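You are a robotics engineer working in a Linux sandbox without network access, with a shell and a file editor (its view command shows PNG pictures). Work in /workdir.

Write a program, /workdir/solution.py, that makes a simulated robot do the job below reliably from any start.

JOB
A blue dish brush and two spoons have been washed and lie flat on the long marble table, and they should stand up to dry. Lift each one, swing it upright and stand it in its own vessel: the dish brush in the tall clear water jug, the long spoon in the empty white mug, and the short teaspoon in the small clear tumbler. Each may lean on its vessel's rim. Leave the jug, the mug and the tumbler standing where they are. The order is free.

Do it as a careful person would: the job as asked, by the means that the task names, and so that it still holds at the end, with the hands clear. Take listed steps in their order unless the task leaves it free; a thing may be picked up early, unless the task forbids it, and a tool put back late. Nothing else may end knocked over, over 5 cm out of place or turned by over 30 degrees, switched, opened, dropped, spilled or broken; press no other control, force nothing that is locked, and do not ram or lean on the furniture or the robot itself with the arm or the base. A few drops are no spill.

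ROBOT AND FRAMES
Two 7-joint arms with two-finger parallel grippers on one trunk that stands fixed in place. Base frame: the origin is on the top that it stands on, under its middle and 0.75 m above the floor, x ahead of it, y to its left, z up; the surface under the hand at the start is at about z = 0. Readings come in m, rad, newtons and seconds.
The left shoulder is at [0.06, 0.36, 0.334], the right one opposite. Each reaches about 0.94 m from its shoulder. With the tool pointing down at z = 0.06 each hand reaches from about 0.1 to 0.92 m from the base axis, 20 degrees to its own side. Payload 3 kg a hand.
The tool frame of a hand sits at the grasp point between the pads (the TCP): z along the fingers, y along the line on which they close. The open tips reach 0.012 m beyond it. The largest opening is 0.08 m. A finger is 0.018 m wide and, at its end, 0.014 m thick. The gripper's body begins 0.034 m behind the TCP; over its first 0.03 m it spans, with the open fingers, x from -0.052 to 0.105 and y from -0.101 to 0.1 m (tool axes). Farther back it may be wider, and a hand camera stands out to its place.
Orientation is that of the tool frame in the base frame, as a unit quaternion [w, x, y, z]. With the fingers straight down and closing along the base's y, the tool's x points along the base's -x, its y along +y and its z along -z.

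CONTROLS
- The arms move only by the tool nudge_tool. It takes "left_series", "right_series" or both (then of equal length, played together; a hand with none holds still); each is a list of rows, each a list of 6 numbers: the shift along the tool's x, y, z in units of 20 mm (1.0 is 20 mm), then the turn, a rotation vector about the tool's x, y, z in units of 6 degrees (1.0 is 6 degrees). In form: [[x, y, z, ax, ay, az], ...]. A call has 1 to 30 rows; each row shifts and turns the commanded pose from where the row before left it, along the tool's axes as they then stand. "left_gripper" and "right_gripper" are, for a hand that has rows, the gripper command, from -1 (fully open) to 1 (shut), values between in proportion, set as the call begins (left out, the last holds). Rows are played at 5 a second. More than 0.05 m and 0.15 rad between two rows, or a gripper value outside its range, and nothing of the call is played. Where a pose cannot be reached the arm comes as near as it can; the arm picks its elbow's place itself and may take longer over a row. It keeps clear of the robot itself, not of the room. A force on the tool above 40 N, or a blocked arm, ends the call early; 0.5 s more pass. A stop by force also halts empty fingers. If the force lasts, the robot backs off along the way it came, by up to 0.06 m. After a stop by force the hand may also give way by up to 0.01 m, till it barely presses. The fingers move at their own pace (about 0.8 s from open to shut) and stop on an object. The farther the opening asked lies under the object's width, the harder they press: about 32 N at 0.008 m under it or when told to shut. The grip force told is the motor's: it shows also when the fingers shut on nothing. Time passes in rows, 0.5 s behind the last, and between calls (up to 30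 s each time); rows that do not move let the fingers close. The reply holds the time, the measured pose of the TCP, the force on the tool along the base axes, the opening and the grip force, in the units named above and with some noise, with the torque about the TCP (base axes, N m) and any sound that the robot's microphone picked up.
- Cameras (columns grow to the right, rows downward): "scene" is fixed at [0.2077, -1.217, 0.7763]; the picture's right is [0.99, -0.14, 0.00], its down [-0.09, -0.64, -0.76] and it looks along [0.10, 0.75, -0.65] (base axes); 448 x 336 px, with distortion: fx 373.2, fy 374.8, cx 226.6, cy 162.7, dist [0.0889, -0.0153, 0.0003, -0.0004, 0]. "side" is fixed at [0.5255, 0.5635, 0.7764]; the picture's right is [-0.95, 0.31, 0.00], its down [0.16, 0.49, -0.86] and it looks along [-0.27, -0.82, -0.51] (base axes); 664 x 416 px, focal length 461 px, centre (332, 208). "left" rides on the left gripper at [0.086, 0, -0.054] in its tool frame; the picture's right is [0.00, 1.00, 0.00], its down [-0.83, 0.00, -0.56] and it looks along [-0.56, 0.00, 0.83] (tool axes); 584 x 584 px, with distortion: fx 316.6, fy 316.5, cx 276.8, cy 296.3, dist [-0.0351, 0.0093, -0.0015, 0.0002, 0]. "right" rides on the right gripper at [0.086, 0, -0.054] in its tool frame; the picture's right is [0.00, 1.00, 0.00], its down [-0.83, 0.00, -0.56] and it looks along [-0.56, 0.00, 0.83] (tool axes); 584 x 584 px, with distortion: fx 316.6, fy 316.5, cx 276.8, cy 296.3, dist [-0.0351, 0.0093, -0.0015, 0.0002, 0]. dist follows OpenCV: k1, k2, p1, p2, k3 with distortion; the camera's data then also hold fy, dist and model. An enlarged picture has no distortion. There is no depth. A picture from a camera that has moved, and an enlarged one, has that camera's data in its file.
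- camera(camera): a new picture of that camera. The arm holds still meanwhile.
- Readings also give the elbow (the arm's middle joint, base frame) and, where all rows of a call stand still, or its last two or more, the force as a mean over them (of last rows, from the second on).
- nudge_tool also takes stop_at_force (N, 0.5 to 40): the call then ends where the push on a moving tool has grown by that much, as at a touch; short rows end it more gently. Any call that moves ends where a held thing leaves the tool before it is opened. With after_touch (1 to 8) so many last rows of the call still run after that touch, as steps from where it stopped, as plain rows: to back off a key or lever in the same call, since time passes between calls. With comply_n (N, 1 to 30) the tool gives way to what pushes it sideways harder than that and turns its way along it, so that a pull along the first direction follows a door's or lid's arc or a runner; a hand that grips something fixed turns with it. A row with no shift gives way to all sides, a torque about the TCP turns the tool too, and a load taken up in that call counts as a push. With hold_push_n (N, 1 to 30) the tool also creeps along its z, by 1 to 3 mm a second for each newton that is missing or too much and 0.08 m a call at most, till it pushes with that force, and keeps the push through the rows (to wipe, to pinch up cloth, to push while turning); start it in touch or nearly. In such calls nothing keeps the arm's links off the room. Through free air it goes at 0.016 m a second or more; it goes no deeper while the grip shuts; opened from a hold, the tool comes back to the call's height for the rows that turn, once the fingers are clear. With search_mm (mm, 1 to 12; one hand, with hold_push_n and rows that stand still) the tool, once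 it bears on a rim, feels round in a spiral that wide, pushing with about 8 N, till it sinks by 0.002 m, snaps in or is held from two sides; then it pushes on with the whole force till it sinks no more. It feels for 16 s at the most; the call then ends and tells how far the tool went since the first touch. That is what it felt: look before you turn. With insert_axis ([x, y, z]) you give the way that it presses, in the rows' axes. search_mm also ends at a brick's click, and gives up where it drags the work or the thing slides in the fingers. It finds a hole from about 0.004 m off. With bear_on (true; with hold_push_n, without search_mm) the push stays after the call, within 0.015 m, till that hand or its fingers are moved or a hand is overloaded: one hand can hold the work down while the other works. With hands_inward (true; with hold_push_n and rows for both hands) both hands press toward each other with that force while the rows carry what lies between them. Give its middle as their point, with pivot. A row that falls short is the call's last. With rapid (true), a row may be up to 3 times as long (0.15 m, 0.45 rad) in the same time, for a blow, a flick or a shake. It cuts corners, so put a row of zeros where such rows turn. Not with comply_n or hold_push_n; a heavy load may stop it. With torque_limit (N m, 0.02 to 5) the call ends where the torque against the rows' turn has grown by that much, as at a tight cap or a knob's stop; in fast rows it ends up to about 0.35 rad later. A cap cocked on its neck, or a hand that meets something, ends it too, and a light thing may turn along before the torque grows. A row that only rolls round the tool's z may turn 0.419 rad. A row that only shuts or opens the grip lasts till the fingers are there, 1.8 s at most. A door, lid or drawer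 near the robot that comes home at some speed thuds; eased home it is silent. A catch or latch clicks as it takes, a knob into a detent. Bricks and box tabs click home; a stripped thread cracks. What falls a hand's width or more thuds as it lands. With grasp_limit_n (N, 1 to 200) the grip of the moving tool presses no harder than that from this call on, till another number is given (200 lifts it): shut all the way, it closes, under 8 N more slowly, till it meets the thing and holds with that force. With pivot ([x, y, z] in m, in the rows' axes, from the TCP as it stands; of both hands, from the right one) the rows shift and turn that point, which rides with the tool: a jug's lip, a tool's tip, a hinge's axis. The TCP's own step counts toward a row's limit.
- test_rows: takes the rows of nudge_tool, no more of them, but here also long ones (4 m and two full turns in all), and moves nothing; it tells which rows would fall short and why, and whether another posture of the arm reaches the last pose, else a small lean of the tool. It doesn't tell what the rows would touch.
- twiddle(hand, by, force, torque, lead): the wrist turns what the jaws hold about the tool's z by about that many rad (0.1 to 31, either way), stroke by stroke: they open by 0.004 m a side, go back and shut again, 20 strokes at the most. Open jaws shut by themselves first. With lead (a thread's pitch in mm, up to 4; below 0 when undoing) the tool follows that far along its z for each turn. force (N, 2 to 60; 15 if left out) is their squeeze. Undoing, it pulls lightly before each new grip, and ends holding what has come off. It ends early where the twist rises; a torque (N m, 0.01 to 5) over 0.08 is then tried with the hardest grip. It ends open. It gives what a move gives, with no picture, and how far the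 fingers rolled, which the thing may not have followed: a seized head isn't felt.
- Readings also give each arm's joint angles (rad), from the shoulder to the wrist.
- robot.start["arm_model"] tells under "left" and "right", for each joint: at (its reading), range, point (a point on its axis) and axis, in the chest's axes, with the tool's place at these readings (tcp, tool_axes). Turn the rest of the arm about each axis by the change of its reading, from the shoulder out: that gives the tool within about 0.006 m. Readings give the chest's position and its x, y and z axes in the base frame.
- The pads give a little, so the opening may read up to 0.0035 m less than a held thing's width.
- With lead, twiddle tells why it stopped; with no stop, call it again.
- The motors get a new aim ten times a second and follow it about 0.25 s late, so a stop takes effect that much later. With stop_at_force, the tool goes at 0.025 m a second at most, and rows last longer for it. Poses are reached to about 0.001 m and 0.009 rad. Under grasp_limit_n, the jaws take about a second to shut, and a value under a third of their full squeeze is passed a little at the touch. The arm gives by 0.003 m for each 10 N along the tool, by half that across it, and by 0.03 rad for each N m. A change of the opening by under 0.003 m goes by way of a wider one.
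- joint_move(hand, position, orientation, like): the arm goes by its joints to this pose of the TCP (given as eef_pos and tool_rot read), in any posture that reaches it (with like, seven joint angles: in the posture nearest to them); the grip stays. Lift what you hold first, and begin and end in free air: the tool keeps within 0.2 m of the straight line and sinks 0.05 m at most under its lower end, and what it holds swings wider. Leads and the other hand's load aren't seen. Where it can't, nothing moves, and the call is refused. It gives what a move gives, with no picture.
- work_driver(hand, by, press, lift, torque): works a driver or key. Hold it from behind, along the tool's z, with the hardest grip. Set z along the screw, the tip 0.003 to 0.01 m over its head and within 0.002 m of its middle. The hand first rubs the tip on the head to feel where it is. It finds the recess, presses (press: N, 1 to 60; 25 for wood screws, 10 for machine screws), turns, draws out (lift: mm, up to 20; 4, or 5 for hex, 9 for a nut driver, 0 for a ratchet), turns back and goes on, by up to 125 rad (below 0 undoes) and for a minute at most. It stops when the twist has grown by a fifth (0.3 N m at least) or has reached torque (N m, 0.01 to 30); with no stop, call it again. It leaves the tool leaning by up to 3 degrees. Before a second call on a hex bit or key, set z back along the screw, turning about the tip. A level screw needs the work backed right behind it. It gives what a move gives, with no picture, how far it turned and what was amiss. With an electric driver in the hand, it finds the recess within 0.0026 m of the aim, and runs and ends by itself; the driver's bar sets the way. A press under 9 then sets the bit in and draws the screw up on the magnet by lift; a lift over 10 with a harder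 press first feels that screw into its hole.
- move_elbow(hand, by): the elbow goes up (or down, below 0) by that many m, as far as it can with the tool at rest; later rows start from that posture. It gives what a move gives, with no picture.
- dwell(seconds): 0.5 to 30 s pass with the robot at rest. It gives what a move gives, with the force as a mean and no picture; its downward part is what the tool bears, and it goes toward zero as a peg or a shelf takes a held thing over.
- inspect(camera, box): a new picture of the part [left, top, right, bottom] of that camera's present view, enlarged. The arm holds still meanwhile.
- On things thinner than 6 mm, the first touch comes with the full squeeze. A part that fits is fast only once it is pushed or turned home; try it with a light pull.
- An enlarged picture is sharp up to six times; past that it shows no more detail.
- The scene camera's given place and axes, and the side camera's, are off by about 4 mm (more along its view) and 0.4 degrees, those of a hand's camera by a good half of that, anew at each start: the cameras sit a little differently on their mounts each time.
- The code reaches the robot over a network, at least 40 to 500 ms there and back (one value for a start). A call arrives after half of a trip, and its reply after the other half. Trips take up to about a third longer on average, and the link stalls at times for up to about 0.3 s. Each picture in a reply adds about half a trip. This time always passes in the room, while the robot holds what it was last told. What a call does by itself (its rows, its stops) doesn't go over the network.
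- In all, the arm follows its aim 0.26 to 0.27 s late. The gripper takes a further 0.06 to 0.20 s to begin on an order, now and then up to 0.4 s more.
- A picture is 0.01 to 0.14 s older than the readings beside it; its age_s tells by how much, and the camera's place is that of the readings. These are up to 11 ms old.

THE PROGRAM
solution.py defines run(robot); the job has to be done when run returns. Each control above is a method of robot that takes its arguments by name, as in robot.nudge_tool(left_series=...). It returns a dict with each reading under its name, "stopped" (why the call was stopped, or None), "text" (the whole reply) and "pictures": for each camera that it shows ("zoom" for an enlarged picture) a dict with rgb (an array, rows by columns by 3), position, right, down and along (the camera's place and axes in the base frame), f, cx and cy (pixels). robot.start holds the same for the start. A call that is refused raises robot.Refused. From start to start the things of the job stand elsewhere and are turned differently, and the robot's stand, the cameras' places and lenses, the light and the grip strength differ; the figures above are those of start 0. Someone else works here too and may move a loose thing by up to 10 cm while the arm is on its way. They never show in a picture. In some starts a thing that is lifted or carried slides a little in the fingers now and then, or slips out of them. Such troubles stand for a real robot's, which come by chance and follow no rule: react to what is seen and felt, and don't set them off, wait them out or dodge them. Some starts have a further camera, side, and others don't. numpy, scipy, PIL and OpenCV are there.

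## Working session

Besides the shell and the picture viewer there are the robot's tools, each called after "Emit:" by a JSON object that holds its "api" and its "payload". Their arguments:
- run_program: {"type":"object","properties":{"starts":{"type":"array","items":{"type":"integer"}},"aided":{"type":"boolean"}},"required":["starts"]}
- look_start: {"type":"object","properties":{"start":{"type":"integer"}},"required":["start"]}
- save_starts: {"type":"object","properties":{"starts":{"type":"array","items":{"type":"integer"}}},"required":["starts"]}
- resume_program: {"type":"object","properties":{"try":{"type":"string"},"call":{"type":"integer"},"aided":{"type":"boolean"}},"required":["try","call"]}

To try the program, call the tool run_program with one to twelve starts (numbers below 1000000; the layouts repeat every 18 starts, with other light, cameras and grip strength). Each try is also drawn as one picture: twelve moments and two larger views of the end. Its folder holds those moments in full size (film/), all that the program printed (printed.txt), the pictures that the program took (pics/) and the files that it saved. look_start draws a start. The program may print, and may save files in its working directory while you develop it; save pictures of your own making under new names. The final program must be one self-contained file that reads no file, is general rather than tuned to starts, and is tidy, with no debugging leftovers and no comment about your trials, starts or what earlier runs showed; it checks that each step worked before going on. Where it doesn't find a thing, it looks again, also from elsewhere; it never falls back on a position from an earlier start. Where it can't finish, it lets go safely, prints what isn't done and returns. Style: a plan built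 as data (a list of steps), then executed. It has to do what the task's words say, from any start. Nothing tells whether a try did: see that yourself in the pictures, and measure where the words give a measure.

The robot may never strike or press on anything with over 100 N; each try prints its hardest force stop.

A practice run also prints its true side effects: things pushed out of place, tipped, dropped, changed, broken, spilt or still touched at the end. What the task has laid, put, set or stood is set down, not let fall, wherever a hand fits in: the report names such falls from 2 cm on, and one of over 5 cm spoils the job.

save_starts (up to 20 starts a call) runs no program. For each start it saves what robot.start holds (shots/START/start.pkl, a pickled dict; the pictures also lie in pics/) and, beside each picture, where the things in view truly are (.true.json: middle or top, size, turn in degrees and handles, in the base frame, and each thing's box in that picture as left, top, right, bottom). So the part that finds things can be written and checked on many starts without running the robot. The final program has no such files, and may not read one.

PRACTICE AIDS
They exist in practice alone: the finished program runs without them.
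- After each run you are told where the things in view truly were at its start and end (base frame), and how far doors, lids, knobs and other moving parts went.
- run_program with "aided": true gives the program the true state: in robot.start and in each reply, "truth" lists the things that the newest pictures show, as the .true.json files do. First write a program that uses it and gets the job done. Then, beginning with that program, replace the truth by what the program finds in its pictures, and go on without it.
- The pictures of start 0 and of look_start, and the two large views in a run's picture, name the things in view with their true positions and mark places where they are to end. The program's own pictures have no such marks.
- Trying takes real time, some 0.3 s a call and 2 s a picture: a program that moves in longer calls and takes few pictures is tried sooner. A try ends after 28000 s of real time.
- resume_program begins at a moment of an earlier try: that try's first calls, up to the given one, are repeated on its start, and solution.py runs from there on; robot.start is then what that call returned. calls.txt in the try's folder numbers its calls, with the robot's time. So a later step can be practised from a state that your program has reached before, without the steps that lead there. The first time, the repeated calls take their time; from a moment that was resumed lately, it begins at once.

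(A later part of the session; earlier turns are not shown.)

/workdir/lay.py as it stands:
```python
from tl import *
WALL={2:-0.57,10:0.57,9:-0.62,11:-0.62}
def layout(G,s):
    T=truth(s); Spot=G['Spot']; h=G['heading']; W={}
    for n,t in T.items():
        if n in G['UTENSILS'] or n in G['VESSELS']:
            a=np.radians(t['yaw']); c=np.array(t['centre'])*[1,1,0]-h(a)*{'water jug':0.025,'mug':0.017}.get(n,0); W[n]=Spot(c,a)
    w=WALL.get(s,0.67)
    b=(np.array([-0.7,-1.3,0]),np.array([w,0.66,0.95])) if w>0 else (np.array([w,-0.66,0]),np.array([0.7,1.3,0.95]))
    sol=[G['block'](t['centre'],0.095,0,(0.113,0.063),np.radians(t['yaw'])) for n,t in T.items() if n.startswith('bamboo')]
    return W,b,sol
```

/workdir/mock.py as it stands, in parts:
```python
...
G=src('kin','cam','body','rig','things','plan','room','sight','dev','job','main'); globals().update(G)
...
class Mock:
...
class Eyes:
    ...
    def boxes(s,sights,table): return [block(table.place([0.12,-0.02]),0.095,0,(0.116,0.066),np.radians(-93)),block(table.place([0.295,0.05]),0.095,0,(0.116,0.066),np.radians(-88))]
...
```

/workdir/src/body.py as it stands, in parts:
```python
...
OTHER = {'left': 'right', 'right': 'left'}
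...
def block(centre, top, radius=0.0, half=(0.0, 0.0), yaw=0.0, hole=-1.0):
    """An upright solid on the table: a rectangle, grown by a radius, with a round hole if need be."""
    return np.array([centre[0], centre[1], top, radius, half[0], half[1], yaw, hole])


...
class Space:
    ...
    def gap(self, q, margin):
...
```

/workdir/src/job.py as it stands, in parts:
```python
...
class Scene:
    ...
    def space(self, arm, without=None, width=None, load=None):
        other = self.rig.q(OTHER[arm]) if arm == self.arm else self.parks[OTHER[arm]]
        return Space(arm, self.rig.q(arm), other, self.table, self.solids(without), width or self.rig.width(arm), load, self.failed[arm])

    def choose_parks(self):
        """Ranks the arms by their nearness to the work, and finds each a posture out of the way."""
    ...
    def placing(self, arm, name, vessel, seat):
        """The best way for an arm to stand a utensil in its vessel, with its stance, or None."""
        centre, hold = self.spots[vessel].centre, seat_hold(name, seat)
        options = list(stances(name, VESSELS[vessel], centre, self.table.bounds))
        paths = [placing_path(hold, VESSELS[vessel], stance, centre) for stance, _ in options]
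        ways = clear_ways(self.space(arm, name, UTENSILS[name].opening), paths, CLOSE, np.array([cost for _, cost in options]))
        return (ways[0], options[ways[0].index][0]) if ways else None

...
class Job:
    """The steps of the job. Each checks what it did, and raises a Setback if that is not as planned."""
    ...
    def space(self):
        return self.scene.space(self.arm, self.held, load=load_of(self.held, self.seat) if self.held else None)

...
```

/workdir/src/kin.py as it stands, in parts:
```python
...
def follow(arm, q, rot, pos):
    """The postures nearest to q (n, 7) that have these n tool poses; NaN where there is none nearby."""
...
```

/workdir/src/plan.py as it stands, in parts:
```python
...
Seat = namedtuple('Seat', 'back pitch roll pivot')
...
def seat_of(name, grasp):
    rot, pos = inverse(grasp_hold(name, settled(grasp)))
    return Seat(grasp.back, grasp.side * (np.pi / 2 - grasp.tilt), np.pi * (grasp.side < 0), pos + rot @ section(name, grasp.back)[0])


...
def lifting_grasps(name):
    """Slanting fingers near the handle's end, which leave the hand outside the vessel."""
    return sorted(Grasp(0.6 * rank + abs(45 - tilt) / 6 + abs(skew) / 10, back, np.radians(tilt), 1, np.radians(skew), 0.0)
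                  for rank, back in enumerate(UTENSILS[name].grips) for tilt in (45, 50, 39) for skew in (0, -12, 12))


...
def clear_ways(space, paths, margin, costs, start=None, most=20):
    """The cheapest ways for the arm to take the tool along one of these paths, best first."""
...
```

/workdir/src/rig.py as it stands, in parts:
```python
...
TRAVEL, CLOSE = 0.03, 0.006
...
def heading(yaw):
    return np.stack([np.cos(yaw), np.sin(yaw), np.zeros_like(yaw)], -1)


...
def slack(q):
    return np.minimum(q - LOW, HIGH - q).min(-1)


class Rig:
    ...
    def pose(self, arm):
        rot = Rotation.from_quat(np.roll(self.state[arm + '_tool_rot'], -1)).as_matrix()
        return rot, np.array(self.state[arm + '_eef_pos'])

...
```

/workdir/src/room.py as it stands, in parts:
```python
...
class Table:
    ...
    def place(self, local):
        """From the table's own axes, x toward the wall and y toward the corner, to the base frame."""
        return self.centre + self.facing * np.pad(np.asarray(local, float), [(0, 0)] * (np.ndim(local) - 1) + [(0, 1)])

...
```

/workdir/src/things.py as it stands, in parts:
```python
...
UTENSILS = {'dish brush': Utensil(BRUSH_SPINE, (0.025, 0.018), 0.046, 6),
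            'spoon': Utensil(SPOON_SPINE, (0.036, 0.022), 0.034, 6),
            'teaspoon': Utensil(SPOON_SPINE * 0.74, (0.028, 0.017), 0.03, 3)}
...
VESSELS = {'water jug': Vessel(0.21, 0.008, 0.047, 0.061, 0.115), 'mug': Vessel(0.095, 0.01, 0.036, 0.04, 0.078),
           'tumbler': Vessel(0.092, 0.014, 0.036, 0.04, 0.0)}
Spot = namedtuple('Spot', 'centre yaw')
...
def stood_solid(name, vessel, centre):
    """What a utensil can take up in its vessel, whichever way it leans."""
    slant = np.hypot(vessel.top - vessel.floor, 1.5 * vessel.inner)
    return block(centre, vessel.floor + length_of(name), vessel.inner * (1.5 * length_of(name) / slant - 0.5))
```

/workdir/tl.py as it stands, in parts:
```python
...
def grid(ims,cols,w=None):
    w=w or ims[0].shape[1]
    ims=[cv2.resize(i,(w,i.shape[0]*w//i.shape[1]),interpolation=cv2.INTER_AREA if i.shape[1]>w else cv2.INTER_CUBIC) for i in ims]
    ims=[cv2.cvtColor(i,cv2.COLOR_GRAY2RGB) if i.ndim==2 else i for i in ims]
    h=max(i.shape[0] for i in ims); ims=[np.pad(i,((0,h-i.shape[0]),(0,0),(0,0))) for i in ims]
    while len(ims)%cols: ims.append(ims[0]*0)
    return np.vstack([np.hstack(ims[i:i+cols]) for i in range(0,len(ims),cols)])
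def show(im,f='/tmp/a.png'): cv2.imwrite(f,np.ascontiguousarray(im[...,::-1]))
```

Emit:
{"api": "run_program", "payload": {"starts": [18,21,22,23], "aided": true}}

```text
start 18: the program ran to its end; ended at 474 s after 300 calls; force stops 0; side effects: none; picture: runs/023_start18/film.png
truly, at the start (base frame, m): dish brush middle [0.211, -0.695, 0.02], turned -42.0 degrees; water jug middle [0.461, -0.672, 0.105], turned 49.0 degrees; spoon middle [0.222, -0.05, 0.009], turned 9.0 degrees; mug middle [0.609, -0.465, 0.048], turned 72.0 degrees; teaspoon middle [0.167, -0.152, 0.007], turned 26.0 degrees; tumbler middle [0.413, -0.396, 0.046], turned -134.0 degrees; bamboo lid middle [0.585, -0.03, 0.085], turned -88.0 degrees; bamboo lid middle [0.41, -0.1, 0.085], turned -93.0 degrees; tissue middle [0.406, -0.1, 0.068]
truly, at the end (base frame, m): dish brush middle [0.467, -0.672, 0.127], turned -147.0 degrees; water jug middle [0.461, -0.672, 0.105], turned 49.0 degrees; spoon middle [0.635, -0.293, 0.007], turned -133.0 degrees; mug middle [0.61, -0.465, 0.048], turned 71.0 degrees; teaspoon middle [0.416, -0.41, 0.066], turned 107.0 degrees; tumbler middle [0.413, -0.396, 0.046], turned -134.0 degrees; bamboo lid middle [0.585, -0.03, 0.085], turned -88.0 degrees; tissue box middle [0.585, -0.03, 0.041], turned -88.0 degrees; tissue middle [0.406, -0.1, 0.068]; bamboo lid middle [0.41, -0.1, 0.085], turned -93.0 degrees; tissue box middle [0.41, -0.1, 0.041], turned -93.0 degrees
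NOT DONE spoon

start 21: the program ran to its end; ended at 960 s after 475 calls; force stops 0; side effects: none; picture: runs/023_start21/film.png
truly, at the start (base frame, m): dish brush middle [0.243, -0.19, 0.02], turned 19.0 degrees; water jug middle [0.383, -0.389, 0.105], turned 1.0 degrees; spoon middle [0.148, 0.179, 0.009], turned 113.0 degrees; mug middle [0.598, -0.259, 0.048], turned 163.0 degrees; teaspoon middle [0.05, -0.136, 0.007], turned 90.0 degrees; tumbler middle [0.268, -0.014, 0.046], turned -67.0 degrees
truly, at the end (base frame, m): dish brush middle [0.344, -0.414, 0.127], turned 58.0 degrees; water jug middle [0.383, -0.389, 0.105], turned 1.0 degrees; spoon middle [0.408, -0.171, 0.01], turned -135.0 degrees; mug middle [0.598, -0.259, 0.048], turned 163.0 degrees; teaspoon middle [0.255, -0.017, 0.068], turned 2.0 degrees; tumbler middle [0.268, -0.014, 0.046], turned -67.0 degrees; bamboo lid middle [0.41, 0.2, 0.085], turned -93.0 degrees; tissue middle [0.407, 0.2, 0.068]; tissue box middle [0.41, 0.2, 0.041], turned -93.0 degrees; bamboo lid middle [0.585, 0.27, 0.085], turned -88.0 degrees; tissue box middle [0.585, 0.27, 0.041], turned -88.0 degrees
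NOT DONE spoon

start 22: the program ran to its end; ended at 461 s after 296 calls; force stops 0; side effects: none; picture: runs/023_start22/film.png
truly, at the start (base frame, m): dish brush middle [0.287, -0.19, 0.02], turned 81.0 degrees; water jug middle [0.592, -0.351, 0.105], turned 174.0 degrees; spoon middle [0.042, 0.146, 0.009], turned -33.0 degrees; mug middle [0.59, -0.071, 0.048], turned -101.0 degrees; teaspoon middle [0.162, -0.035, 0.007], turned 105.0 degrees; tumbler middle [0.351, 0.031, 0.046], turned -54.0 degrees; bamboo lid middle [0.41, 0.25, 0.085], turned -93.0 degrees; tissue middle [0.407, 0.25, 0.068]
truly, at the end (base frame, m): dish brush middle [0.588, -0.362, 0.127], turned 16.0 degrees; water jug middle [0.592, -0.351, 0.105], turned 174.0 degrees; spoon middle [0.576, -0.074, 0.082], turned 48.0 degrees; mug middle [0.59, -0.071, 0.048], turned -101.0 degrees; teaspoon middle [0.358, 0.021, 0.067], turned 125.0 degrees; tumbler middle [0.351, 0.031, 0.046], turned -54.0 degrees; bamboo lid middle [0.41, 0.25, 0.085], turned -93.0 degrees; tissue middle [0.407, 0.25, 0.068]; tissue box middle [0.41, 0.25, 0.041], turned -93.0 degrees; bamboo lid middle [0.585, 0.32, 0.085], turned -88.0 degrees

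start 23: the program ran to its end; ended at 384 s after 225 calls; force stops 0; side effects: none; picture: runs/023_start23/film.png
truly, at the start (base frame, m): dish brush middle [0.247, -0.348, 0.02], turned -116.0 degrees; water jug middle [0.537, -0.422, 0.105], turned -44.0 degrees; spoon middle [0.109, 0.131, 0.009], turned 74.0 degrees; mug middle [0.426, -0.222, 0.048], turned 174.0 degrees; teaspoon middle [0.242, -0.133, 0.007], turned 113.0 degrees; tumbler middle [0.47, -0.083, 0.046], turned -79.0 degrees; bamboo lid middle [0.41, 0.1, 0.085], turned -93.0 degrees; tissue middle [0.407, 0.1, 0.068]
truly, at the end (base frame, m): dish brush middle [0.496, -0.422, 0.127], turned 38.0 degrees; water jug middle [0.537, -0.422, 0.105], turned -44.0 degrees; spoon middle [0.422, -0.208, 0.082], turned -36.0 degrees; mug middle [0.426, -0.222, 0.048], turned 174.0 degrees; teaspoon middle [0.462, -0.073, 0.067], turned -56.0 degrees; tumbler middle [0.47, -0.083, 0.046], turned -79.0 degrees
```

```bash
cd /workdir; cat > nt.sh <<'E'
#!/bin/bash
for d in "$@"; do echo "== $d"; grep -v '^\[[0-9]* [0-9]*s\] --' runs/$d/notes.txt | sed -E 's/Spot\(centre=array\(//; s/, +0\. +\]\), yaw=np.float64\(([-0-9]*\.[0-9]{2})[0-9]*\)\)/] \1/; s/ [0-9]+s\]/]/; s/\] place ([0-9.]*) .*/] place \1/; s/dish brush/brush/' | cut -c1-130; done
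E
chmod +x nt.sh; ./nt.sh 023_start18 023_start21 023_start22 023_start23; ls runs/023_start18 | head -5
```

```text
== 023_start18
[29] boxes 3
[29] shift left teaspoon (0.28, 0.056, 0.0, 1.0, 0.0, 0.0) skim [ 0.207, -0.221] -1.29 9.3004
[48] width 0.0062 0.0001
[53] lift right teaspoon (0.0, 0.028, 0.785, 1.0, 0.0, 0.0) 2.4421
[76] width 0.0072 0.0002
[80] seat teaspoon back 0.027 pitch 8.1 x -0.0014 y -0.0006 tilt 38
[80] place 1.7682
[87] seat teaspoon back 0.027 pitch 8.1 x 0.0003 y -0.0002 tilt 91
[95] floor -0.0018
[100] shift left spoon (0.12, 0.095, -0.0, -1.0, 0.0, 0.0) skim [ 0.162, -0.154] -2.02 8.8572
[122] width 0.006 None
[128] lift right spoon (0.0, 0.036, 0.785, 1.0, 0.0, 0.0) 1.3738
[140] SETBACK the right arm does not keep to its way
[141] shift right brush (0.62, 0.124, -0.349, -1.0, 0.0, 0.0) skim [ 0.211, -0.695] 0.13 7.2295
[158] width 0.0193 None
[163] lift right brush (0.0, 0.025, 0.785, 1.0, 0.0, 0.0) 2.0633
[177] width 0.0237 0.0003
[181] seat brush back 0.030 pitch -0.1 x 0.0064 y -0.0003 tilt 45
[181] place 2.5743
[186] seat brush back 0.030 pitch -0.4 x 0.0012 y -0.0003 tilt 90
[193] floor 0.0009
[198] lift right spoon (0.0, 0.036, 0.785, 1.0, 0.0, 0.0) 2.0257
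[213] width 0.0101 0.0002
[217] seat spoon back 0.035 pitch 0.7 x 0.0005 y -0.0006 tilt 43
[217] place 1.2739
[222] STOP joint_move stopped (right hand): the held thing left the tool; the commanded pose is now the measured one
[222] SETBACK the spoon slipped out of the fingers
[230] shift right spoon (3.62, 0.095, -0.349, 1.0, -0.785, 0.0) skim [ 0.552, -0.283] -2.02 29.1352
[247] width 0.0017 None
[248] STOP nudge_tool stopped in row 3 (right hand): the held thing left the tool; the commanded pose is now the measured one
[248] SETBACK the spoon slipped out of the fingers
[258] shift right spoon (2.62, 0.095, -0.349, 1.0, -0.524, 0.0) skim [ 0.554, -0.29 ] -3.63 29.1224
[272] width 0.0002 None
[272] SETBACK the fingers shut beside the spoon
[282] shift right spoon (2.62, 0.095, -0.349, 1.0, -0.524, 0.0) skim [ 0.554, -0.292] -3.64 31.056
[298] STOP nudge_tool stopped in row 3 (right hand): the held thing left the tool; the commanded pose is now the measured one
[298] width 0.0 None
[298] SETBACK the fingers shut beside the spoon
== 023_start21
[28] boxes 4
[28] shift left teaspoon (0.12, 0.07, -0.0, -1.0, 0.0, 0.0) skim [ 0.05 , -0.136] 1.13 24.9806
[46] width 0.0054 None
[51] shift left teaspoon (0.12, 0.07, -0.0, -1.0, 0.0, 0.0) skim [ 0.085, -0.116] 1.11 24.4273
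[62] width 0.0056 None
[67] shift left teaspoon (0.28, 0.056, -0.0, -1.0, 0.0, 0.0) HIGH [ 0.394, -0.116] 2.86 16.7707
[78] width 0.0063 -0.0
[87] SETBACK there is no room to lift the teaspoon
[88] shift right spoon (0.37, 0.095, 0.175, -1.0, 0.0, 0.0) skim [0.079, 0.139] 3.28 5.3898
[107] width 0.0066 None
[112] lift right spoon (0.0, 0.036, 0.785, 1.0, 0.0, 0.0) 1.3036
[128] width 0.0099 0.0002
[132] seat spoon back 0.035 pitch 1.0 x 0.0000 y 0.0003 tilt 43
[132] place 1.9808
[135] STOP joint_move stopped (right hand): the held thing left the tool; the commanded pose is now the measured one
[135] SETBACK the spoon slipped out of the fingers
[142] shift left brush (0.12, 0.124, 0.0, 1.0, 0.0, 0.0) skim [ 0.413, -0.19 ] -0.10 10.7629
[160] width 0.0185 None
[165] lift right brush (0.0, 0.025, 0.785, 1.0, 0.0, 0.0) 3.5194
[186] width 0.0239 0.0001
[187] STOP nudge_tool stopped in row 13 (right hand): the held thing left the tool; the commanded pose is now the measured one
[187] SETBACK the brush slipped out of the fingers
[199] shift left teaspoon (3.32, 0.07, -0.0, -1.0, 0.0, -0.012) HIGH [ 0.088, -0.117] 2.86 23.2132
[216] width 0.0049 None
[224] lift left teaspoon (0.0, 0.028, 0.785, 1.0, 0.0, 0.0) 1.4577
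[240] width 0.0067 0.0002
[244] seat teaspoon back 0.028 pitch 32.3 x -0.0006 y 0.0013 tilt 19
[244] place 1.6246
[251] seat teaspoon back 0.026 pitch 31.5 x -0.0007 y 0.0009 tilt 73
[259] floor -0.0036
[261] STOP nudge_tool stopped in row 4 (left hand): the held thing left the tool; the commanded pose is now the measured one
[264] shift right spoon (0.12, 0.095, 0.0, 1.0, 0.0, 0.0) skim [0.525, 0.022] 1.81 7.3212
[284] width 0.0 None
[284] SETBACK the fingers shut beside the spoon
[292] shift left brush (0.37, 0.124, -0.175, -1.0, 0.0, 0.0) HIGH [ 0.368, -0.207] -2.33 15.7587
[309] width 0.0192 None
[320] lift right brush (0.0, 0.025, 0.785, 1.0, 0.0, 0.0) 1.861
[339] width 0.0238 0.0001
[343] seat brush back 0.030 pitch 0.1 x 0.0075 y -0.0012 tilt 45
[343] place 3.7026
[349] seat brush back 0.030 pitch 0.1 x 0.0007 y -0.0000 tilt 90
[356] floor 0.001
[361] shift right spoon (0.12, 0.095, 0.0, 1.0, 0.0, 0.0) skim [ 0.517, -0.021] 1.34 7.9326
[377] width 0.0053 None
[378] STOP nudge_tool stopped in row 4 (right hand): the held thing left the tool; the commanded pose is now the measured one
[378] SETBACK the spoon slipped out of the fingers
[386] shift right spoon (0.12, 0.095, 0.0, 1.0, 0.0, 0.0) skim [ 0.417, -0.163] 3.92 6.4704
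[399] width 0.0063 None
[404] lift right spoon (0.0, 0.036, 0.785, 1.0, 0.0, 0.0) 1.4366
[417] width 0.0109 0.0002
[421] seat spoon back 0.039 pitch 42.6 x 0.0045 y -0.0008 tilt 177
[421] place 2.4751
[425] seat spoon back 0.041 pitch 40.8 x 0.0015 y 0.0003 tilt 121
[425] place 2.0567
[427] seat spoon back 0.041 pitch 40.7 x 0.0007 y 0.0006 tilt 121
[427] place 2.0194
[429] seat spoon back 0.041 pitch 40.3 x 0.0003 y 0.0005 tilt 121
[429] place 2.0374
[431] seat spoon back 0.041 pitch 40.2 x -0.0002 y 0.0001 tilt 121
[431] SETBACK the spoon cannot be brought in line with the mug
[443] lift right spoon (0.0, 0.036, 0.785, 1.0, 0.0, 0.0) 1.1616
[455] width 0.0111 0.0002
[459] seat spoon back 0.040 pitch 42.4 x 0.0044 y 0.0004 tilt 177
[459] place 2.4607
[462] seat spoon back 0.042 pitch 41.6 x 0.0016 y 0.0003 tilt 120
[462] place 1.9182
[464] seat spoon back 0.041 pitch 41.1 x -0.0002 y 0.0006 tilt 120
[464] place 2.0188
[466] seat spoon back 0.042 pitch 40.8 x 0.0007 y 0.0004 tilt 120
[466] place 1.9907
[468] seat spoon back 0.042 pitch 40.5 x 0.0004 y 0.0004 tilt 120
[468] SETBACK the spoon cannot be brought in line with the mug
== 023_start22
[24] boxes 4
[24] lift left teaspoon (2.2, 0.028, 0.681, 1.0, 0.209, 0.0) 4.5085
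[39] width 0.0074 0.0002
[43] seat teaspoon back 0.026 pitch 6.4 x -0.0012 y -0.0003 tilt 46
[43] place 1.2853
[49] seat teaspoon back 0.029 pitch 6.5 x 0.0002 y 0.0003 tilt 90
[57] floor -0.0025
[62] shift right spoon (0.37, 0.095, -0.175, -1.0, 0.0, 0.0) skim [0.146, 0.086] -2.32 13.2784
[85] width 0.0067 None
[90] lift right spoon (0.0, 0.036, 0.785, 1.0, 0.0, 0.0) 1.353
[106] width 0.0104 0.0002
[110] seat spoon back 0.035 pitch 0.6 x 0.0013 y -0.0000 tilt 43
[110] place 0.9377
[112] STOP joint_move stopped (right hand): the held thing left the tool; the commanded pose is now the measured one
[112] SETBACK the spoon slipped out of the fingers
[117] shift left brush (0.12, 0.124, 0.0, 1.0, 0.0, 0.0) skim [ 0.287, -0.19 ] 1.85 7.3012
[134] width 0.0189 None
[139] lift right brush (0.0, 0.025, 0.785, 1.0, 0.0, 0.0) 2.7324
[156] width 0.0239 0.0003
[158] STOP nudge_tool stopped in row 3 (right hand): the held thing left the tool; the commanded pose is now the measured one
[158] SETBACK the brush slipped out of the fingers
[165] shift left spoon (1.62, 0.095, 0.349, 1.0, -0.262, 0.0) HIGH [ 0.357, -0.094] -3.78 17.44
[182] width 0.0 None
[182] SETBACK the fingers shut beside the spoon
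[190] lift right brush (0.0, 0.025, 0.785, 1.0, 0.0, 0.0) 2.3733
[208] width 0.0239 -0.0
[212] seat brush back 0.030 pitch -0.3 x 0.0067 y -0.0002 tilt 46
[212] place 2.9885
[218] seat brush back 0.029 pitch -5.3 x 0.0011 y -0.0008 tilt 101
[225] floor -0.0008
[230] shift left spoon (0.53, 0.076, 0.175, -1.0, 0.0, 0.0) HIGH [ 0.31 , -0.169] 3.00 15.6504
[250] width 0.0082 None
[260] lift left spoon (0.0, 0.036, 0.785, 1.0, 0.0, 0.0) 2.0963
[276] width 0.0112 0.0001
[280] seat spoon back 0.038 pitch 42.4 x 0.0040 y -0.0001 tilt 177
[280] place 2.1753
[283] seat spoon back 0.040 pitch 40.8 x 0.0020 y -0.0003 tilt 120
[291] floor -0.0026
== 023_start23
[29] boxes 4
[29] shift right teaspoon (0.62, 0.07, 0.349, 1.0, 0.0, 0.0) skim [ 0.202, -0.064] 1.97 7.0836
[44] width 0.0049 -0.0004
[49] lift right teaspoon (0.0, 0.028, 0.785, 1.0, 0.0, 0.0) 3.123
[73] width 0.0071 0.0002
[77] seat teaspoon back 0.027 pitch 43.4 x -0.0012 y -0.0000 tilt 4
[77] place 1.835
[84] seat teaspoon back 0.027 pitch 44.2 x -0.0003 y -0.0005 tilt 59
[92] floor -0.0016
[97] shift right spoon (0.12, 0.095, 0.0, 1.0, 0.0, 0.0) skim [0.247, 0.231] 0.85 5.1195
[111] width 0.0063 None
[116] lift right spoon (0.0, 0.036, 0.785, 1.0, 0.0, 0.0) 1.1171
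[129] width 0.0101 0.0002
[133] seat spoon back 0.036 pitch 5.0 x 0.0002 y -0.0004 tilt 40
[133] place 1.4208
[141] seat spoon back 0.035 pitch 3.5 x 0.0009 y 0.0005 tilt 90
[149] floor -0.0038
[154] shift left brush (0.53, 0.099, 0.175, -1.0, 0.0, 0.0) skim [ 0.247, -0.308] -1.58 8.0466
[178] width 0.0215 None
[183] lift right brush (0.0, 0.025, 0.785, 1.0, 0.0, 0.0) 1.8889
[203] width 0.0237 0.0002
[207] seat brush back 0.030 pitch -0.1 x 0.0074 y -0.0002 tilt 45
[207] place 2.0805
[213] seat brush back 0.030 pitch -0.4 x 0.0009 y -0.0008 tilt 90
[220] floor 0.0006
calls.txt
film
film.png
log.jsonl
notes.txt
```

```bash
cd /workdir; mkdir -p data; for s in 18 21 22 23; do mkdir -p data/023_$s; cp runs/023_start$s/s[0-9]*.png runs/023_start$s/sights.pkl data/023_$s/; done; python3 - <<'E'
import json,numpy as np
np.set_printoptions(precision=2,suppress=True,linewidth=200)
for l in open('/workdir/runs/023_start18/log.jsonl'):
    e=json.loads(l)
    if 128<=e['n']<=140 and e['call']=='joint_move': print(e['n'],np.array(e['kw']['like']),np.array(e['reply'][e['kw']['hand']+'_joint angles'])-e['kw']['like'])
E
python3 rl.py 023_start18 221 223 spoon;python3 rl.py 023_start18 245 249 spoon; python3 rl.py 023_start18 270 273 spoon; python3 rl.py 023_start21 258 263 teaspoon; python3 rl.py 023_start22 156 158 'dish brush'; python3 rl.py 023_start21 282 284 spoon
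```

```text
129 [ 0.48  0.08  0.41  2.27 -0.37  0.87 -0.17] [-0.02  0.    0.03 -0.   -0.    0.    0.  ]
130 [ 0.24 -0.31  0.2   2.26 -0.19  1.21 -0.09] [-0. -0.  0.  0.  0. -0. -0.]
131 [ 0.   -0.7   0.    2.25  0.    1.55  0.  ] [ 0.  0. -0.  0.  0.  0.  0.]
133 [-1.16 -0.58  0.02  2.3  -0.02  1.52  0.02] [ 0.02  0.   -0.01 -0.   -0.01  0.    0.01]
134 [-0.77 -0.46  0.08  2.34 -0.02  1.49  0.02] [ 0.01  0.   -0.01 -0.   -0.    0.    0.01]
135 [-0.38 -0.34  0.14  2.39 -0.01  1.47  0.02] [-0.01 -0.    0.01  0.    0.   -0.    0.  ]
136 [ 0.02 -0.22  0.2   2.43 -0.01  1.44  0.01] [ 0.  0.  0. -0. -0.  0. -0.]
137 [ 0.41 -0.1   0.25  2.48 -0.    1.41  0.01] [-0.03  0.    0.03 -0.    0.    0.    0.  ]
138 [ 0.8   0.03  0.31  2.52 -0.    1.38  0.01] [-0.2   0.01  0.2  -0.   -0.01 -0.    0.01]
139 [ 0.8   0.03  0.31  2.52 -0.    1.38  0.01] [-0.2   0.    0.2   0.   -0.   -0.    0.01]
140 [ 0.8   0.03  0.31  2.52 -0.    1.38  0.01] [-0.2   0.    0.2  -0.   -0.01 -0.    0.01]
221 joint_ r t 365.6 p [ 0.558 -0.278  0.288] w 0.0098 ff 40.3 F [-0.2, -0.4, -0.1] q 
       spoon [0.555, -0.277, 0.223] yaw 178.0 tilt 83 {'foot_top_z': [0.127, 0.318]}
222 joint_ r t 367.0 p [ 0.6   -0.449  0.287] w 0.0 ff 23.9 F [0.5, -0.2, 0.2] q  STOP stopped (right hand): the held thing left the tool; the commanded pose
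       spoon [0.633, -0.284, 0.009] yaw -116.0 tilt 2 {'foot_top_z': [-0.001, 0.02]}
223 nudge_ r rows 3 g 0.1499999999999999 f None t 368.6 p [ 0.601 -0.446  0.288] w 0.0341 ff 0.0 F [-0.2, 0.7, -0.2] q 
       spoon [0.632, -0.283, 0.009] yaw -116.0 tilt 0 {'foot_top_z': [0.0, 0.018]}
245 nudge_ r rows 3 g None f 3 t 397.8 p [ 0.631 -0.283  0.019] w 0.0621 ff 0.0 F [0.1, -0.6, -0.1] q 
       spoon [0.632, -0.283, 0.009] yaw -116.0 tilt 0 {'foot_top_z': [0.0, 0.018]}
246 camera r 
       spoon [0.632, -0.283, 0.009] yaw -116.0 tilt 0 {'foot_top_z': [0.0, 0.018]}
247 nudge_ r rows 3 g 1.0 f None t 399.9 p [ 0.633 -0.282  0.029] w 0.0017 ff 39.8 F [-0.3, 2.8, 20.7] q 
       spoon [0.632, -0.285, 0.012] yaw -132.0 tilt 63 {'foot_top_z': [-0.017, 0.04]}
248 nudge_ r rows 17 g None f None t 401.0 p [ 0.632 -0.283  0.03 ] w 0.0001 ff 31.1 F [-1.0, -1.0, 0.3] q  STOP stopped in row 3 (right hand): the held thing left the tool; the comma
       spoon [0.634, -0.29, 0.007] yaw -133.0 tilt 13 {'foot_top_z': [-0.007, 0.022]}
249 nudge_ r rows 3 g 0.1499999999999999 f None t 402.6 p [ 0.632 -0.283  0.029] w 0.0339 ff 0.1 F [0.3, -0.2, 0.4] q 
       spoon [0.634, -0.29, 0.007] yaw -133.0 tilt 14 {'foot_top_z': [-0.007, 0.022]}
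270 nudge_ r rows 3 g None f 3 t 430.4 p [ 0.635 -0.29   0.02 ] w 0.0458 ff 0.1 F [-0.7, 0.7, -0.1] q 
       spoon [0.634, -0.29, 0.007] yaw -133.0 tilt 14 {'foot_top_z': [-0.007, 0.022]}
271 camera r 
       spoon [0.634, -0.29, 0.007] yaw -133.0 tilt 14 {'foot_top_z': [-0.007, 0.022]}
272 nudge_ r rows 3 g 1.0 f None t 432.3 p [ 0.637 -0.291  0.027] w 0.0002 ff 30.6 F [4.2, -0.3, 15.0] q 
       spoon [0.633, -0.29, 0.008] yaw -134.0 tilt 3 {'foot_top_z': [-0.004, 0.019]}
273 nudge_ r rows 3 g 0.1499999999999999 f None t 434.4 p [ 0.637 -0.29   0.027] w 0.0341 ff 0.1 F [0.5, -1.1, 0.3] q 
       spoon [0.634, -0.292, 0.007] yaw -134.0 tilt 14 {'foot_top_z': [-0.008, 0.022]}
258 nudge_ l rows 17 g None f 3 t 532.5 p [ 0.275 -0.009  0.126] w 0.001 ff 41.5 F [-0.4, 0.1, -0.2] q  STOP stopped in row 11 (left hand): the force on the tool changed by as muc
       teaspoon [0.267, -0.019, 0.081] yaw -23.0 tilt 102 {'foot_top_z': [0.01, 0.152]}
259 nudge_ l rows 8 g None f 3 t 533.8 p [ 0.274 -0.009  0.126] w 0.001 ff 41.7 F [-0.2, 0.1, 0.6] q  STOP stopped in row 2 (left hand): the force on the tool changed by as much
       teaspoon [0.267, -0.019, 0.081] yaw -22.0 tilt 101 {'foot_top_z': [0.01, 0.152]}
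260 nudge_ l rows 1 g None f None t 534.9 p [ 0.276 -0.008  0.127] w 0.001 ff 41.6 F [0.5, 0.6, 0.0] q 
       teaspoon [0.269, -0.018, 0.082] yaw -22.0 tilt 101 {'foot_top_z': [0.011, 0.153]}
261 nudge_ l rows 9 g None f 3 t 536.6 p [ 0.267 -0.015  0.126] w 0.0 ff 32.4 F [0.5, -0.1, -0.4] q  STOP stopped in row 4 (left hand): the held thing left the tool; the comman
       teaspoon [0.255, -0.017, 0.068] yaw 2.0 tilt 54 {'foot_top_z': [0.006, 0.129]}
262 nudge_ l rows 3 g 0.25 f None t 538.5 p [ 0.267 -0.015  0.126] w 0.0301 ff 0.1 F [0.7, 0.1, 1.1] q 
       teaspoon [0.255, -0.017, 0.068] yaw 2.0 tilt 54 {'foot_top_z': [0.006, 0.129]}
263 nudge_ l rows 7 g None f None t 540.7 p [ 0.251 -0.027  0.201] w 0.0301 ff 0.1 F [0.1, 0.4, -0.2] q 
       teaspoon [0.255, -0.017, 0.068] yaw 2.0 tilt 54 {'foot_top_z': [0.006, 0.129]}
156 nudge_ r rows 3 g 1.0 f None t 245.9 p [ 0.314 -0.286  0.015] w 0.0239 ff 24.9 F [-0.6, -0.8, 0.1] q 
       dish brush [0.286, -0.191, 0.02] yaw 106.0 tilt 1 {'foot_top_z': [0.0, 0.04]}
157 nudge_ r rows 16 g None f None t 249.7 p [ 0.315 -0.286  0.159] w 0.0249 ff 0.0 F [0.0, -0.1, 0.2] q 
       dish brush [0.294, -0.215, 0.093] yaw 105.0 tilt 42 {'foot_top_z': [-0.005, 0.192]}
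158 nudge_ r rows 3 g 1.0 f None t 250.9 p [ 0.315 -0.286  0.159] w 0.0 ff 19.6 F [-0.7, -0.5, 0.2] q  STOP stopped in row 3 (right hand): the held thing left the tool; the comma
       dish brush [0.302, -0.245, 0.02] yaw 103.0 tilt 0 {'foot_top_z': [0.0, 0.039]}
282 nudge_ r rows 3 g None f 3 t 585.2 p [ 0.594 -0.018  0.019] w 0.0338 ff 0.0 F [0.6, 0.4, -0.2] q 
       spoon [0.594, -0.018, 0.01] yaw 179.0 tilt 177 {'foot_top_z': [-0.003, 0.022]}
283 camera r 
       spoon [0.594, -0.018, 0.01] yaw 179.0 tilt 177 {'foot_top_z': [-0.003, 0.022]}
284 nudge_ r rows 3 g 1.0 f None t 588.0 p [ 0.594 -0.018  0.019] w 0.0 ff 33.1 F [1.1, 0.6, 0.7] q 
       spoon [0.597, -0.021, 0.009] yaw 179.0 tilt 178 {'foot_top_z': [-0.001, 0.019]}
```

View /workdir/runs/023_start22/film.png

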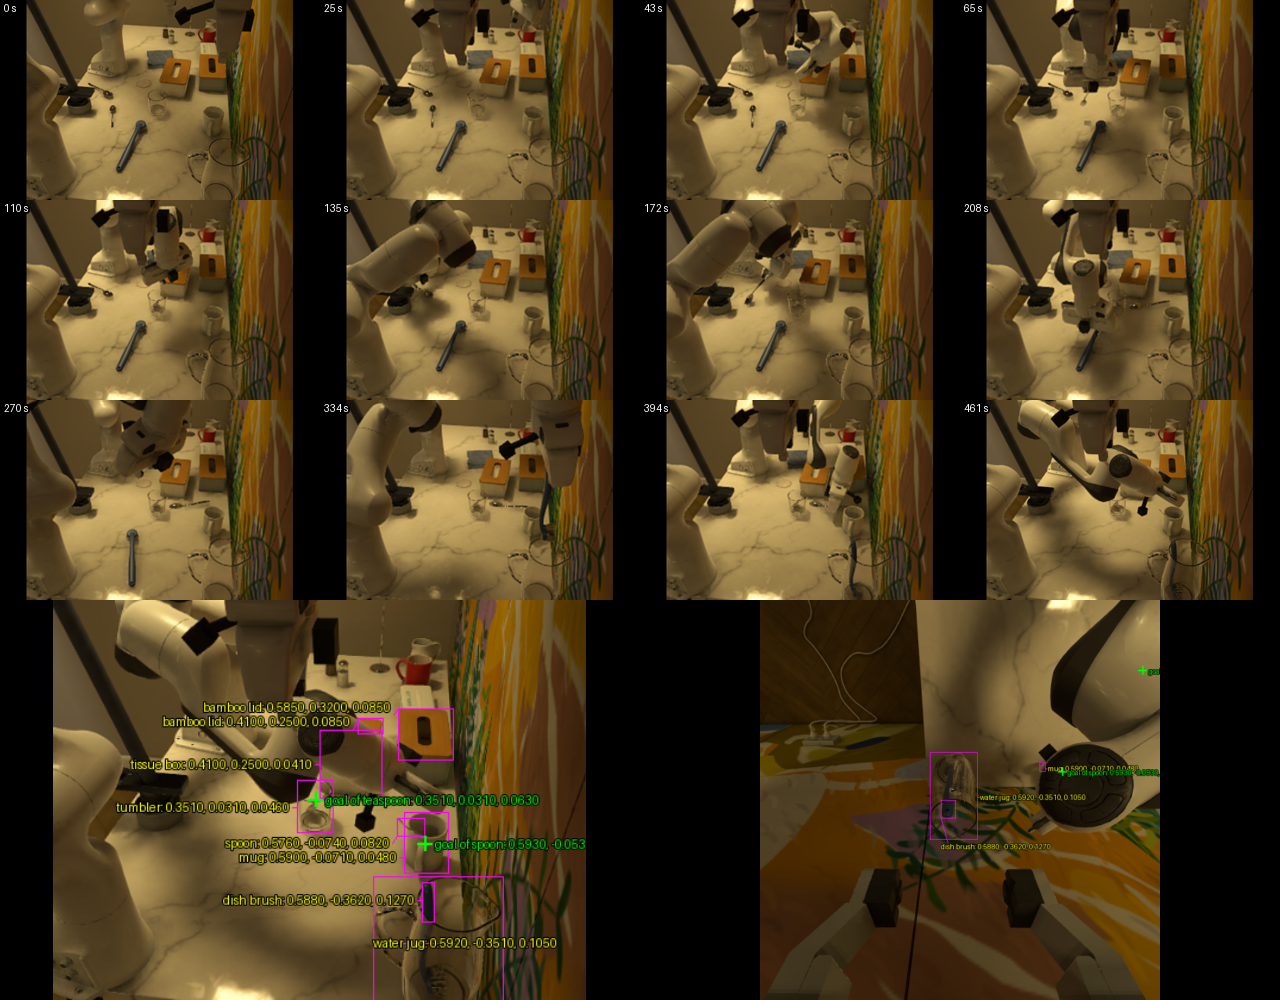

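```bash
cd /workdir; cat > fromlog.py <<'E'
from mock import *
import json
def fromlog(d,n,arm):
    k=int(d.split('start')[1])%18; r=Mock(k); G['Eyes']=Eyes; job=Job(r); sc=job.scene; sc.table=r.table
    sc.clutter=Eyes.boxes(None,0,r.table)+[block(r.table.place([0.16,0.5]),0.27,0,(0.22,0.22))]; sc.choose_parks(); T={}
    for l in open(f'runs/{d}/log.jsonl'):
        e=json.loads(l)
        if e['n']>n: break
        for t in e.get('reply',{}).get('truth',[]): T[t['name']]=t
        if 'left_eef_pos' in e.get('reply',{}): job.rig.state=e['reply']
    for nm in [*UTENSILS,*VESSELS]:
        t=T[nm]; a=np.radians(t['yaw']); sc.spots[nm]=Spot(np.array(t['centre'])*[1,1,0]-heading(a)*{'water jug':0.025,'mug':0.017}.get(nm,0),a)
    for nm,v in zip(UTENSILS,VESSELS):
        if T[nm]['centre'][2]>.05 and np.linalg.norm(sc.spots[nm].centre-sc.spots[v].centre)<.05: del sc.spots[nm]; sc.stood[nm]=stood_solid(nm,VESSELS[v],sc.spots[v].centre)
    sc.arm=arm; job.rig.aim={a:job.rig.pose(a) for a in OTHER}; return job,sc,T
E
cat > an18.py <<'E'
from fromlog import *
job,sc,T=fromlog('023_start21',429,'right'); name='spoon'; vessel='mug'
job.held=name; job.seat=Seat(.041,np.radians(40.5),0,seat_of(name,lifting_grasps(name)[0]).pivot)
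way,job.stance=sc.placing('right',name,vessel,job.seat); print(way.cost,way.first,job.rig.q('right'))
path=job.path(vessel); space=sc.space('right',name,.034); q=space.q[None]
print(path[0][1],job.rig.aim['right'][1])
for R,p in path[1:]:
    q=follow('right',q,R[None],p[None]); print(q,slack(q),space.gap(q,CLOSE/2))
print(clear_ways(space,[[job.rig.aim['right'],*path[1:]]],CLOSE/2,np.zeros(1),space.q))
print(space.shunned)
E
python3 an18.py 2>&1 | cut -c1-200; python3 rl.py 023_start21 424 431 -q
```

```text
Traceback (most recent call last):
  File "/workdir/an18.py", line 4, in <module>
    way,job.stance=sc.placing('right',name,vessel,job.seat); print(way.cost,way.first,job.rig.q('right'))
    ^^^^^^^^^^^^^^
TypeError: cannot unpack non-iterable NoneType object
424 joint_ r t 869.6 p [ 0.612 -0.263  0.279] w 0.0109 ff 41.6 F [0.3, 0.3, -0.5] q [-1.48, -0.8, 1.53, 2.17, 0.87, 0.98, 0.04]
425 camera r 
426 joint_ r t 871.9 p [ 0.614 -0.263  0.278] w 0.0109 ff 41.7 F [0.9, 0.4, -0.1] q [-1.48, -0.8, 1.53, 2.17, 0.87, 0.98, 0.04]
427 camera r 
428 joint_ r t 874.2 p [ 0.614 -0.263  0.278] w 0.0109 ff 42.3 F [-0.3, 0.7, 0.0] q [-1.48, -0.8, 1.53, 2.17, 0.87, 0.98, 0.04]
429 camera r 
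430 joint_ r t 876.7 p [ 0.614 -0.264  0.278] w 0.0109 ff 42.0 F [-0.1, -0.3, -0.5] q [-1.49, -0.8, 1.54, 2.17, 0.87, 0.98, 0.04]
431 camera r 
```

```bash
cd /workdir; sed -i "s/^job.held=name;/sc.stood.pop(name,0); job.held=name;/" an18.py; python3 an18.py 2>&1 | cut -c1-200
```

```text
1.7427013333546881 [-1.471 -0.841  1.523  2.185  0.918  0.998  0.01 ] [-1.484 -0.801  1.534  2.171  0.869  0.983  0.035]
[ 0.609 -0.262  0.274] [ 0.614 -0.263  0.278]
[[-1.303 -0.915  1.613  2.403  1.144  0.371 -0.036]] [0.633] [0.042]
[[-1.462 -0.86   1.868  2.38   1.309  0.19  -0.143]] [0.656] [0.037]
[[-1.615 -0.838  2.069  2.322  1.481  0.068 -0.293]] [0.643] [0.032]
[[nan nan nan nan nan nan nan]] [nan] [nan]
[[nan nan nan nan nan nan nan]] [nan] [nan]
[[nan nan nan nan nan nan nan]] [nan] [nan]
[]
[]
```

```bash
cd /workdir; cat > ds.py <<'E'
from tl import *
def load(d):
    S=pickle.load(open(f'/workdir/data/{d}/sights.pkl','rb'))
    for i,s in enumerate(S):
        s['picture']['rgb']=cv2.imread(f'/workdir/data/{d}/s{i:03d}.png')[...,::-1].copy(); s['id']=f'{d}:{i}'
    return S
def label(im,t):
    im=np.ascontiguousarray(im); cv2.putText(im,t,(4,22),0,0.7,(0,255,255),2); return im
def bright(im): return np.clip((im/np.percentile(im,99))**0.75*255,0,255).astype(np.uint8)
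E
python3 - <<'E'
from ds import *
S=load('023_23'); print(len(S),[ (i,s['camera'][0],s['why'][1]) for i,s in enumerate(S)])
show(grid([label(bright(s['picture']['rgb']),f"{i} {s['why'][1]}") for i,s in enumerate(S) if 4<=i<24],5,380))
E
```

```text
43 [(0, 's', 'run'), (1, 'r', 'run'), (2, 'l', 'run'), (3, 's', 'run'), (4, 'r', 'go_and_look'), (5, 'r', 'go_and_look'), (6, 'r', 'go_and_look'), (7, 'r', 'go_and_look'), (8, 'r', 'go_and_look'), (9, 'r', 'go_and_look'), (10, 'r', 'take'), (11, 'r', 'take'), (12, 'r', 'take'), (13, 'r', 'shift'), (14, 'r', 'take'), (15, 'r', 'take'), (16, 'r', 'take'), (17, 'r', 'lift'), (18, 'r', 'bring'), (19, 'r', 'lower'), (20, 'r', 'release'), (21, 'r', 'take'), (22, 'r', 'take'), (23, 'r', 'take'), (24, 'r', 'shift'), (25, 'r', 'take'), (26, 'r', 'take'), (27, 'r', 'take'), (28, 'r', 'lift'), (29, 'r', 'bring'), (30, 'r', 'lower'), (31, 'r', 'release'), (32, 'l', 'take'), (33, 'l', 'take'), (34, 'l', 'take'), (35, 'l', 'shift'), (36, 'r', 'take'), (37, 'r', 'take'), (38, 'r', 'take'), (39, 'r', 'lift'), (40, 'r', 'bring'), (41, 'r', 'lower'), (42, 'r', 'release')]
```

View /tmp/a.png

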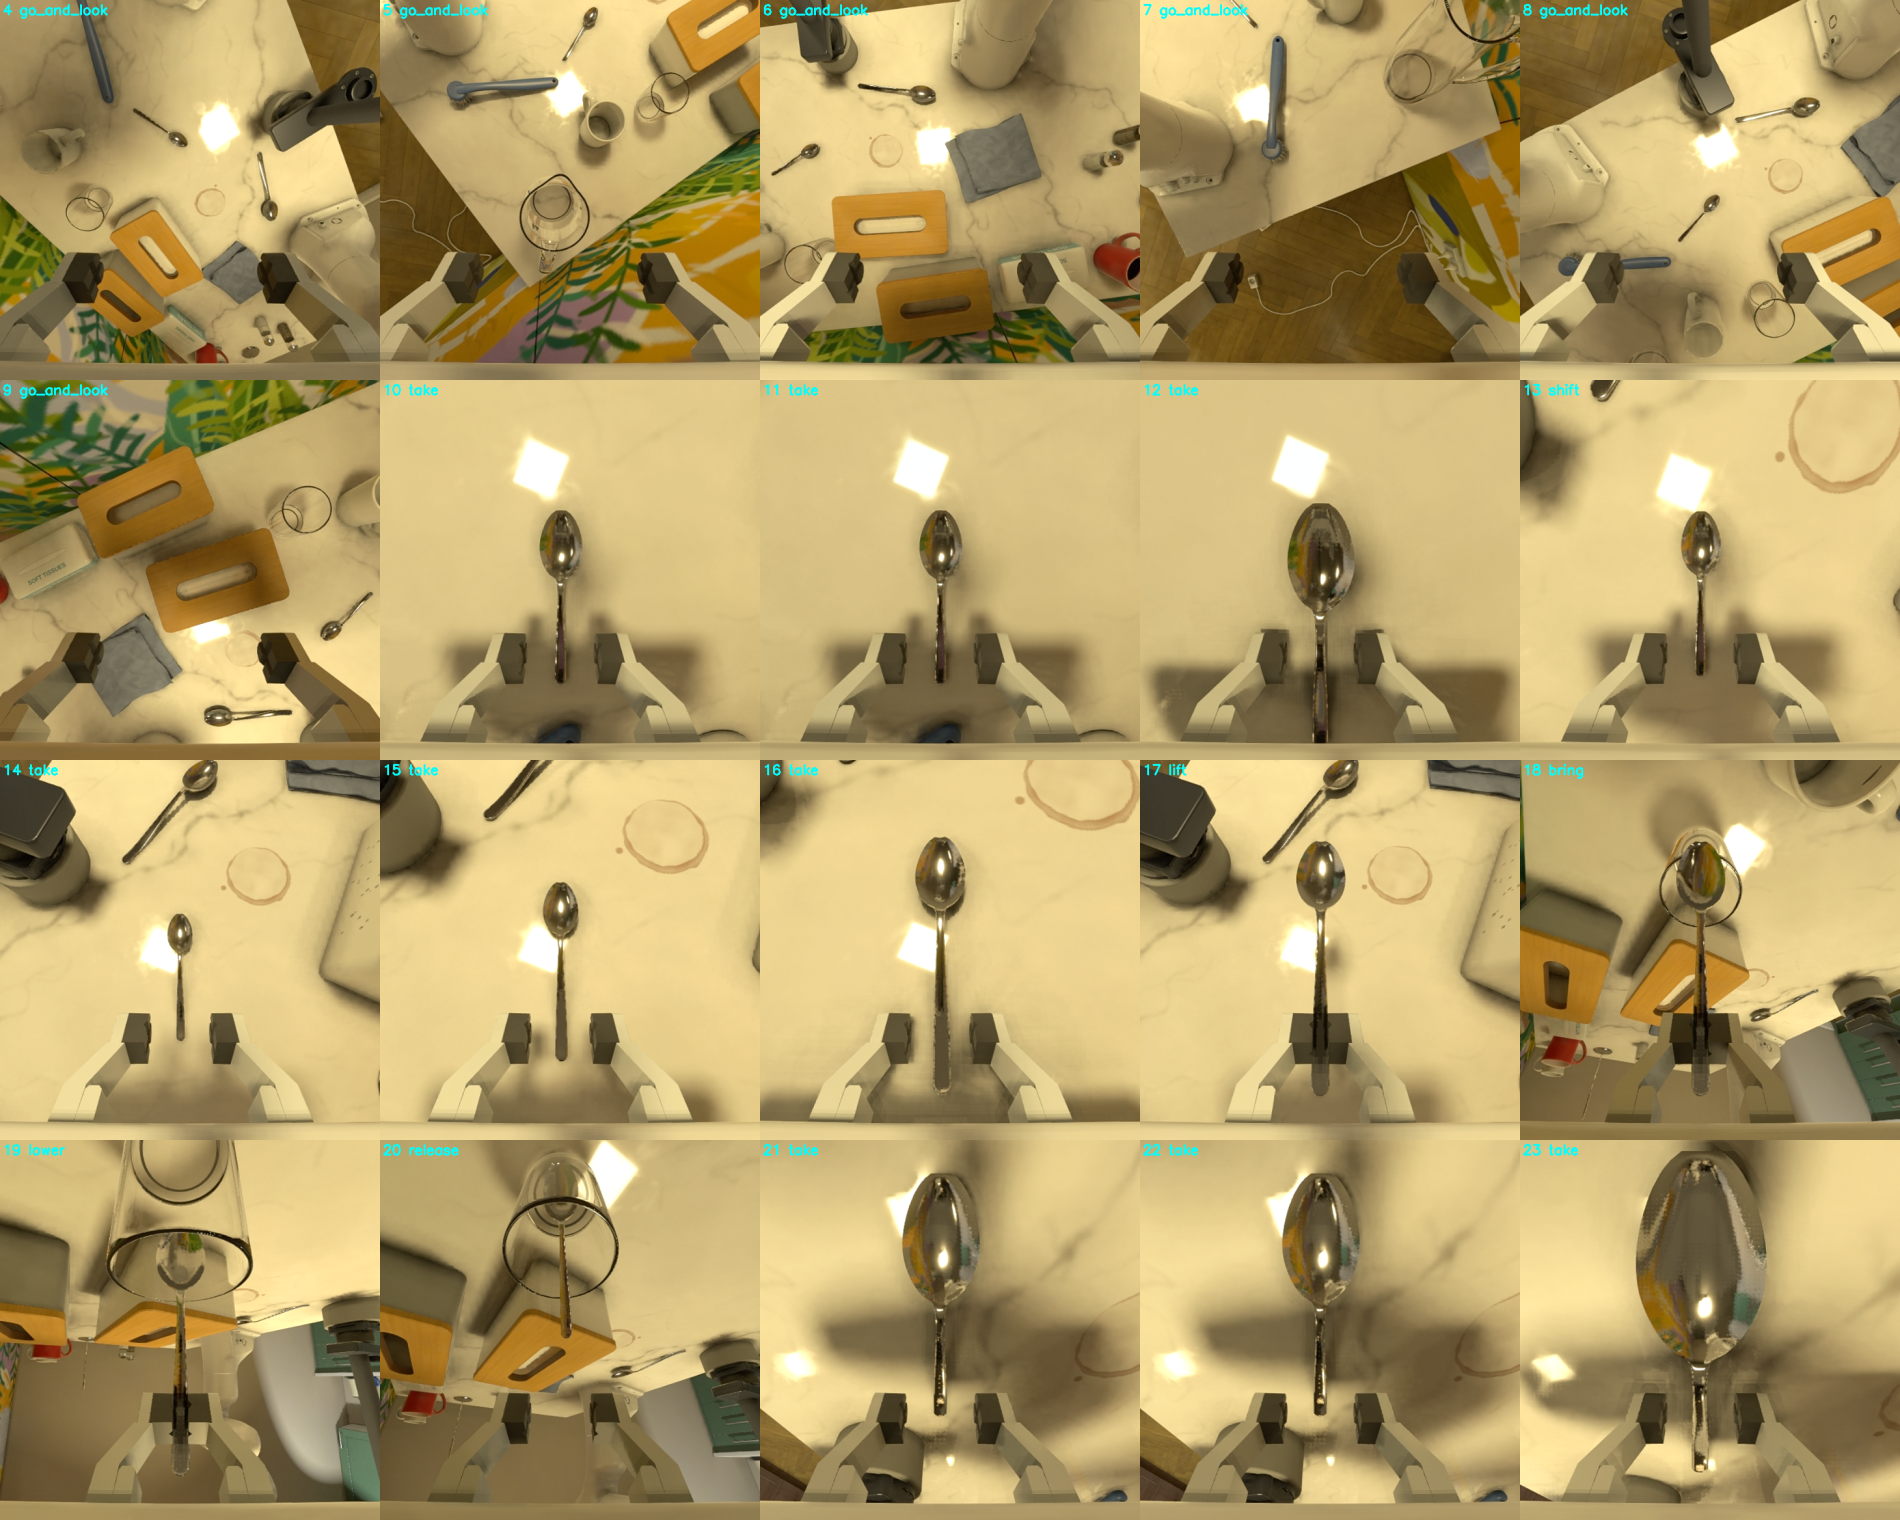

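```bash
cd /workdir; python3 - <<'E'
from ds import *
S=load('023_23')
show(grid([label(bright(s['picture']['rgb']),f"{i} {s['why'][1]}") for i,s in enumerate(S) if i in (28,29,30,31,39,40,41,42)],4,340))
E
```

```text
(no output)
```

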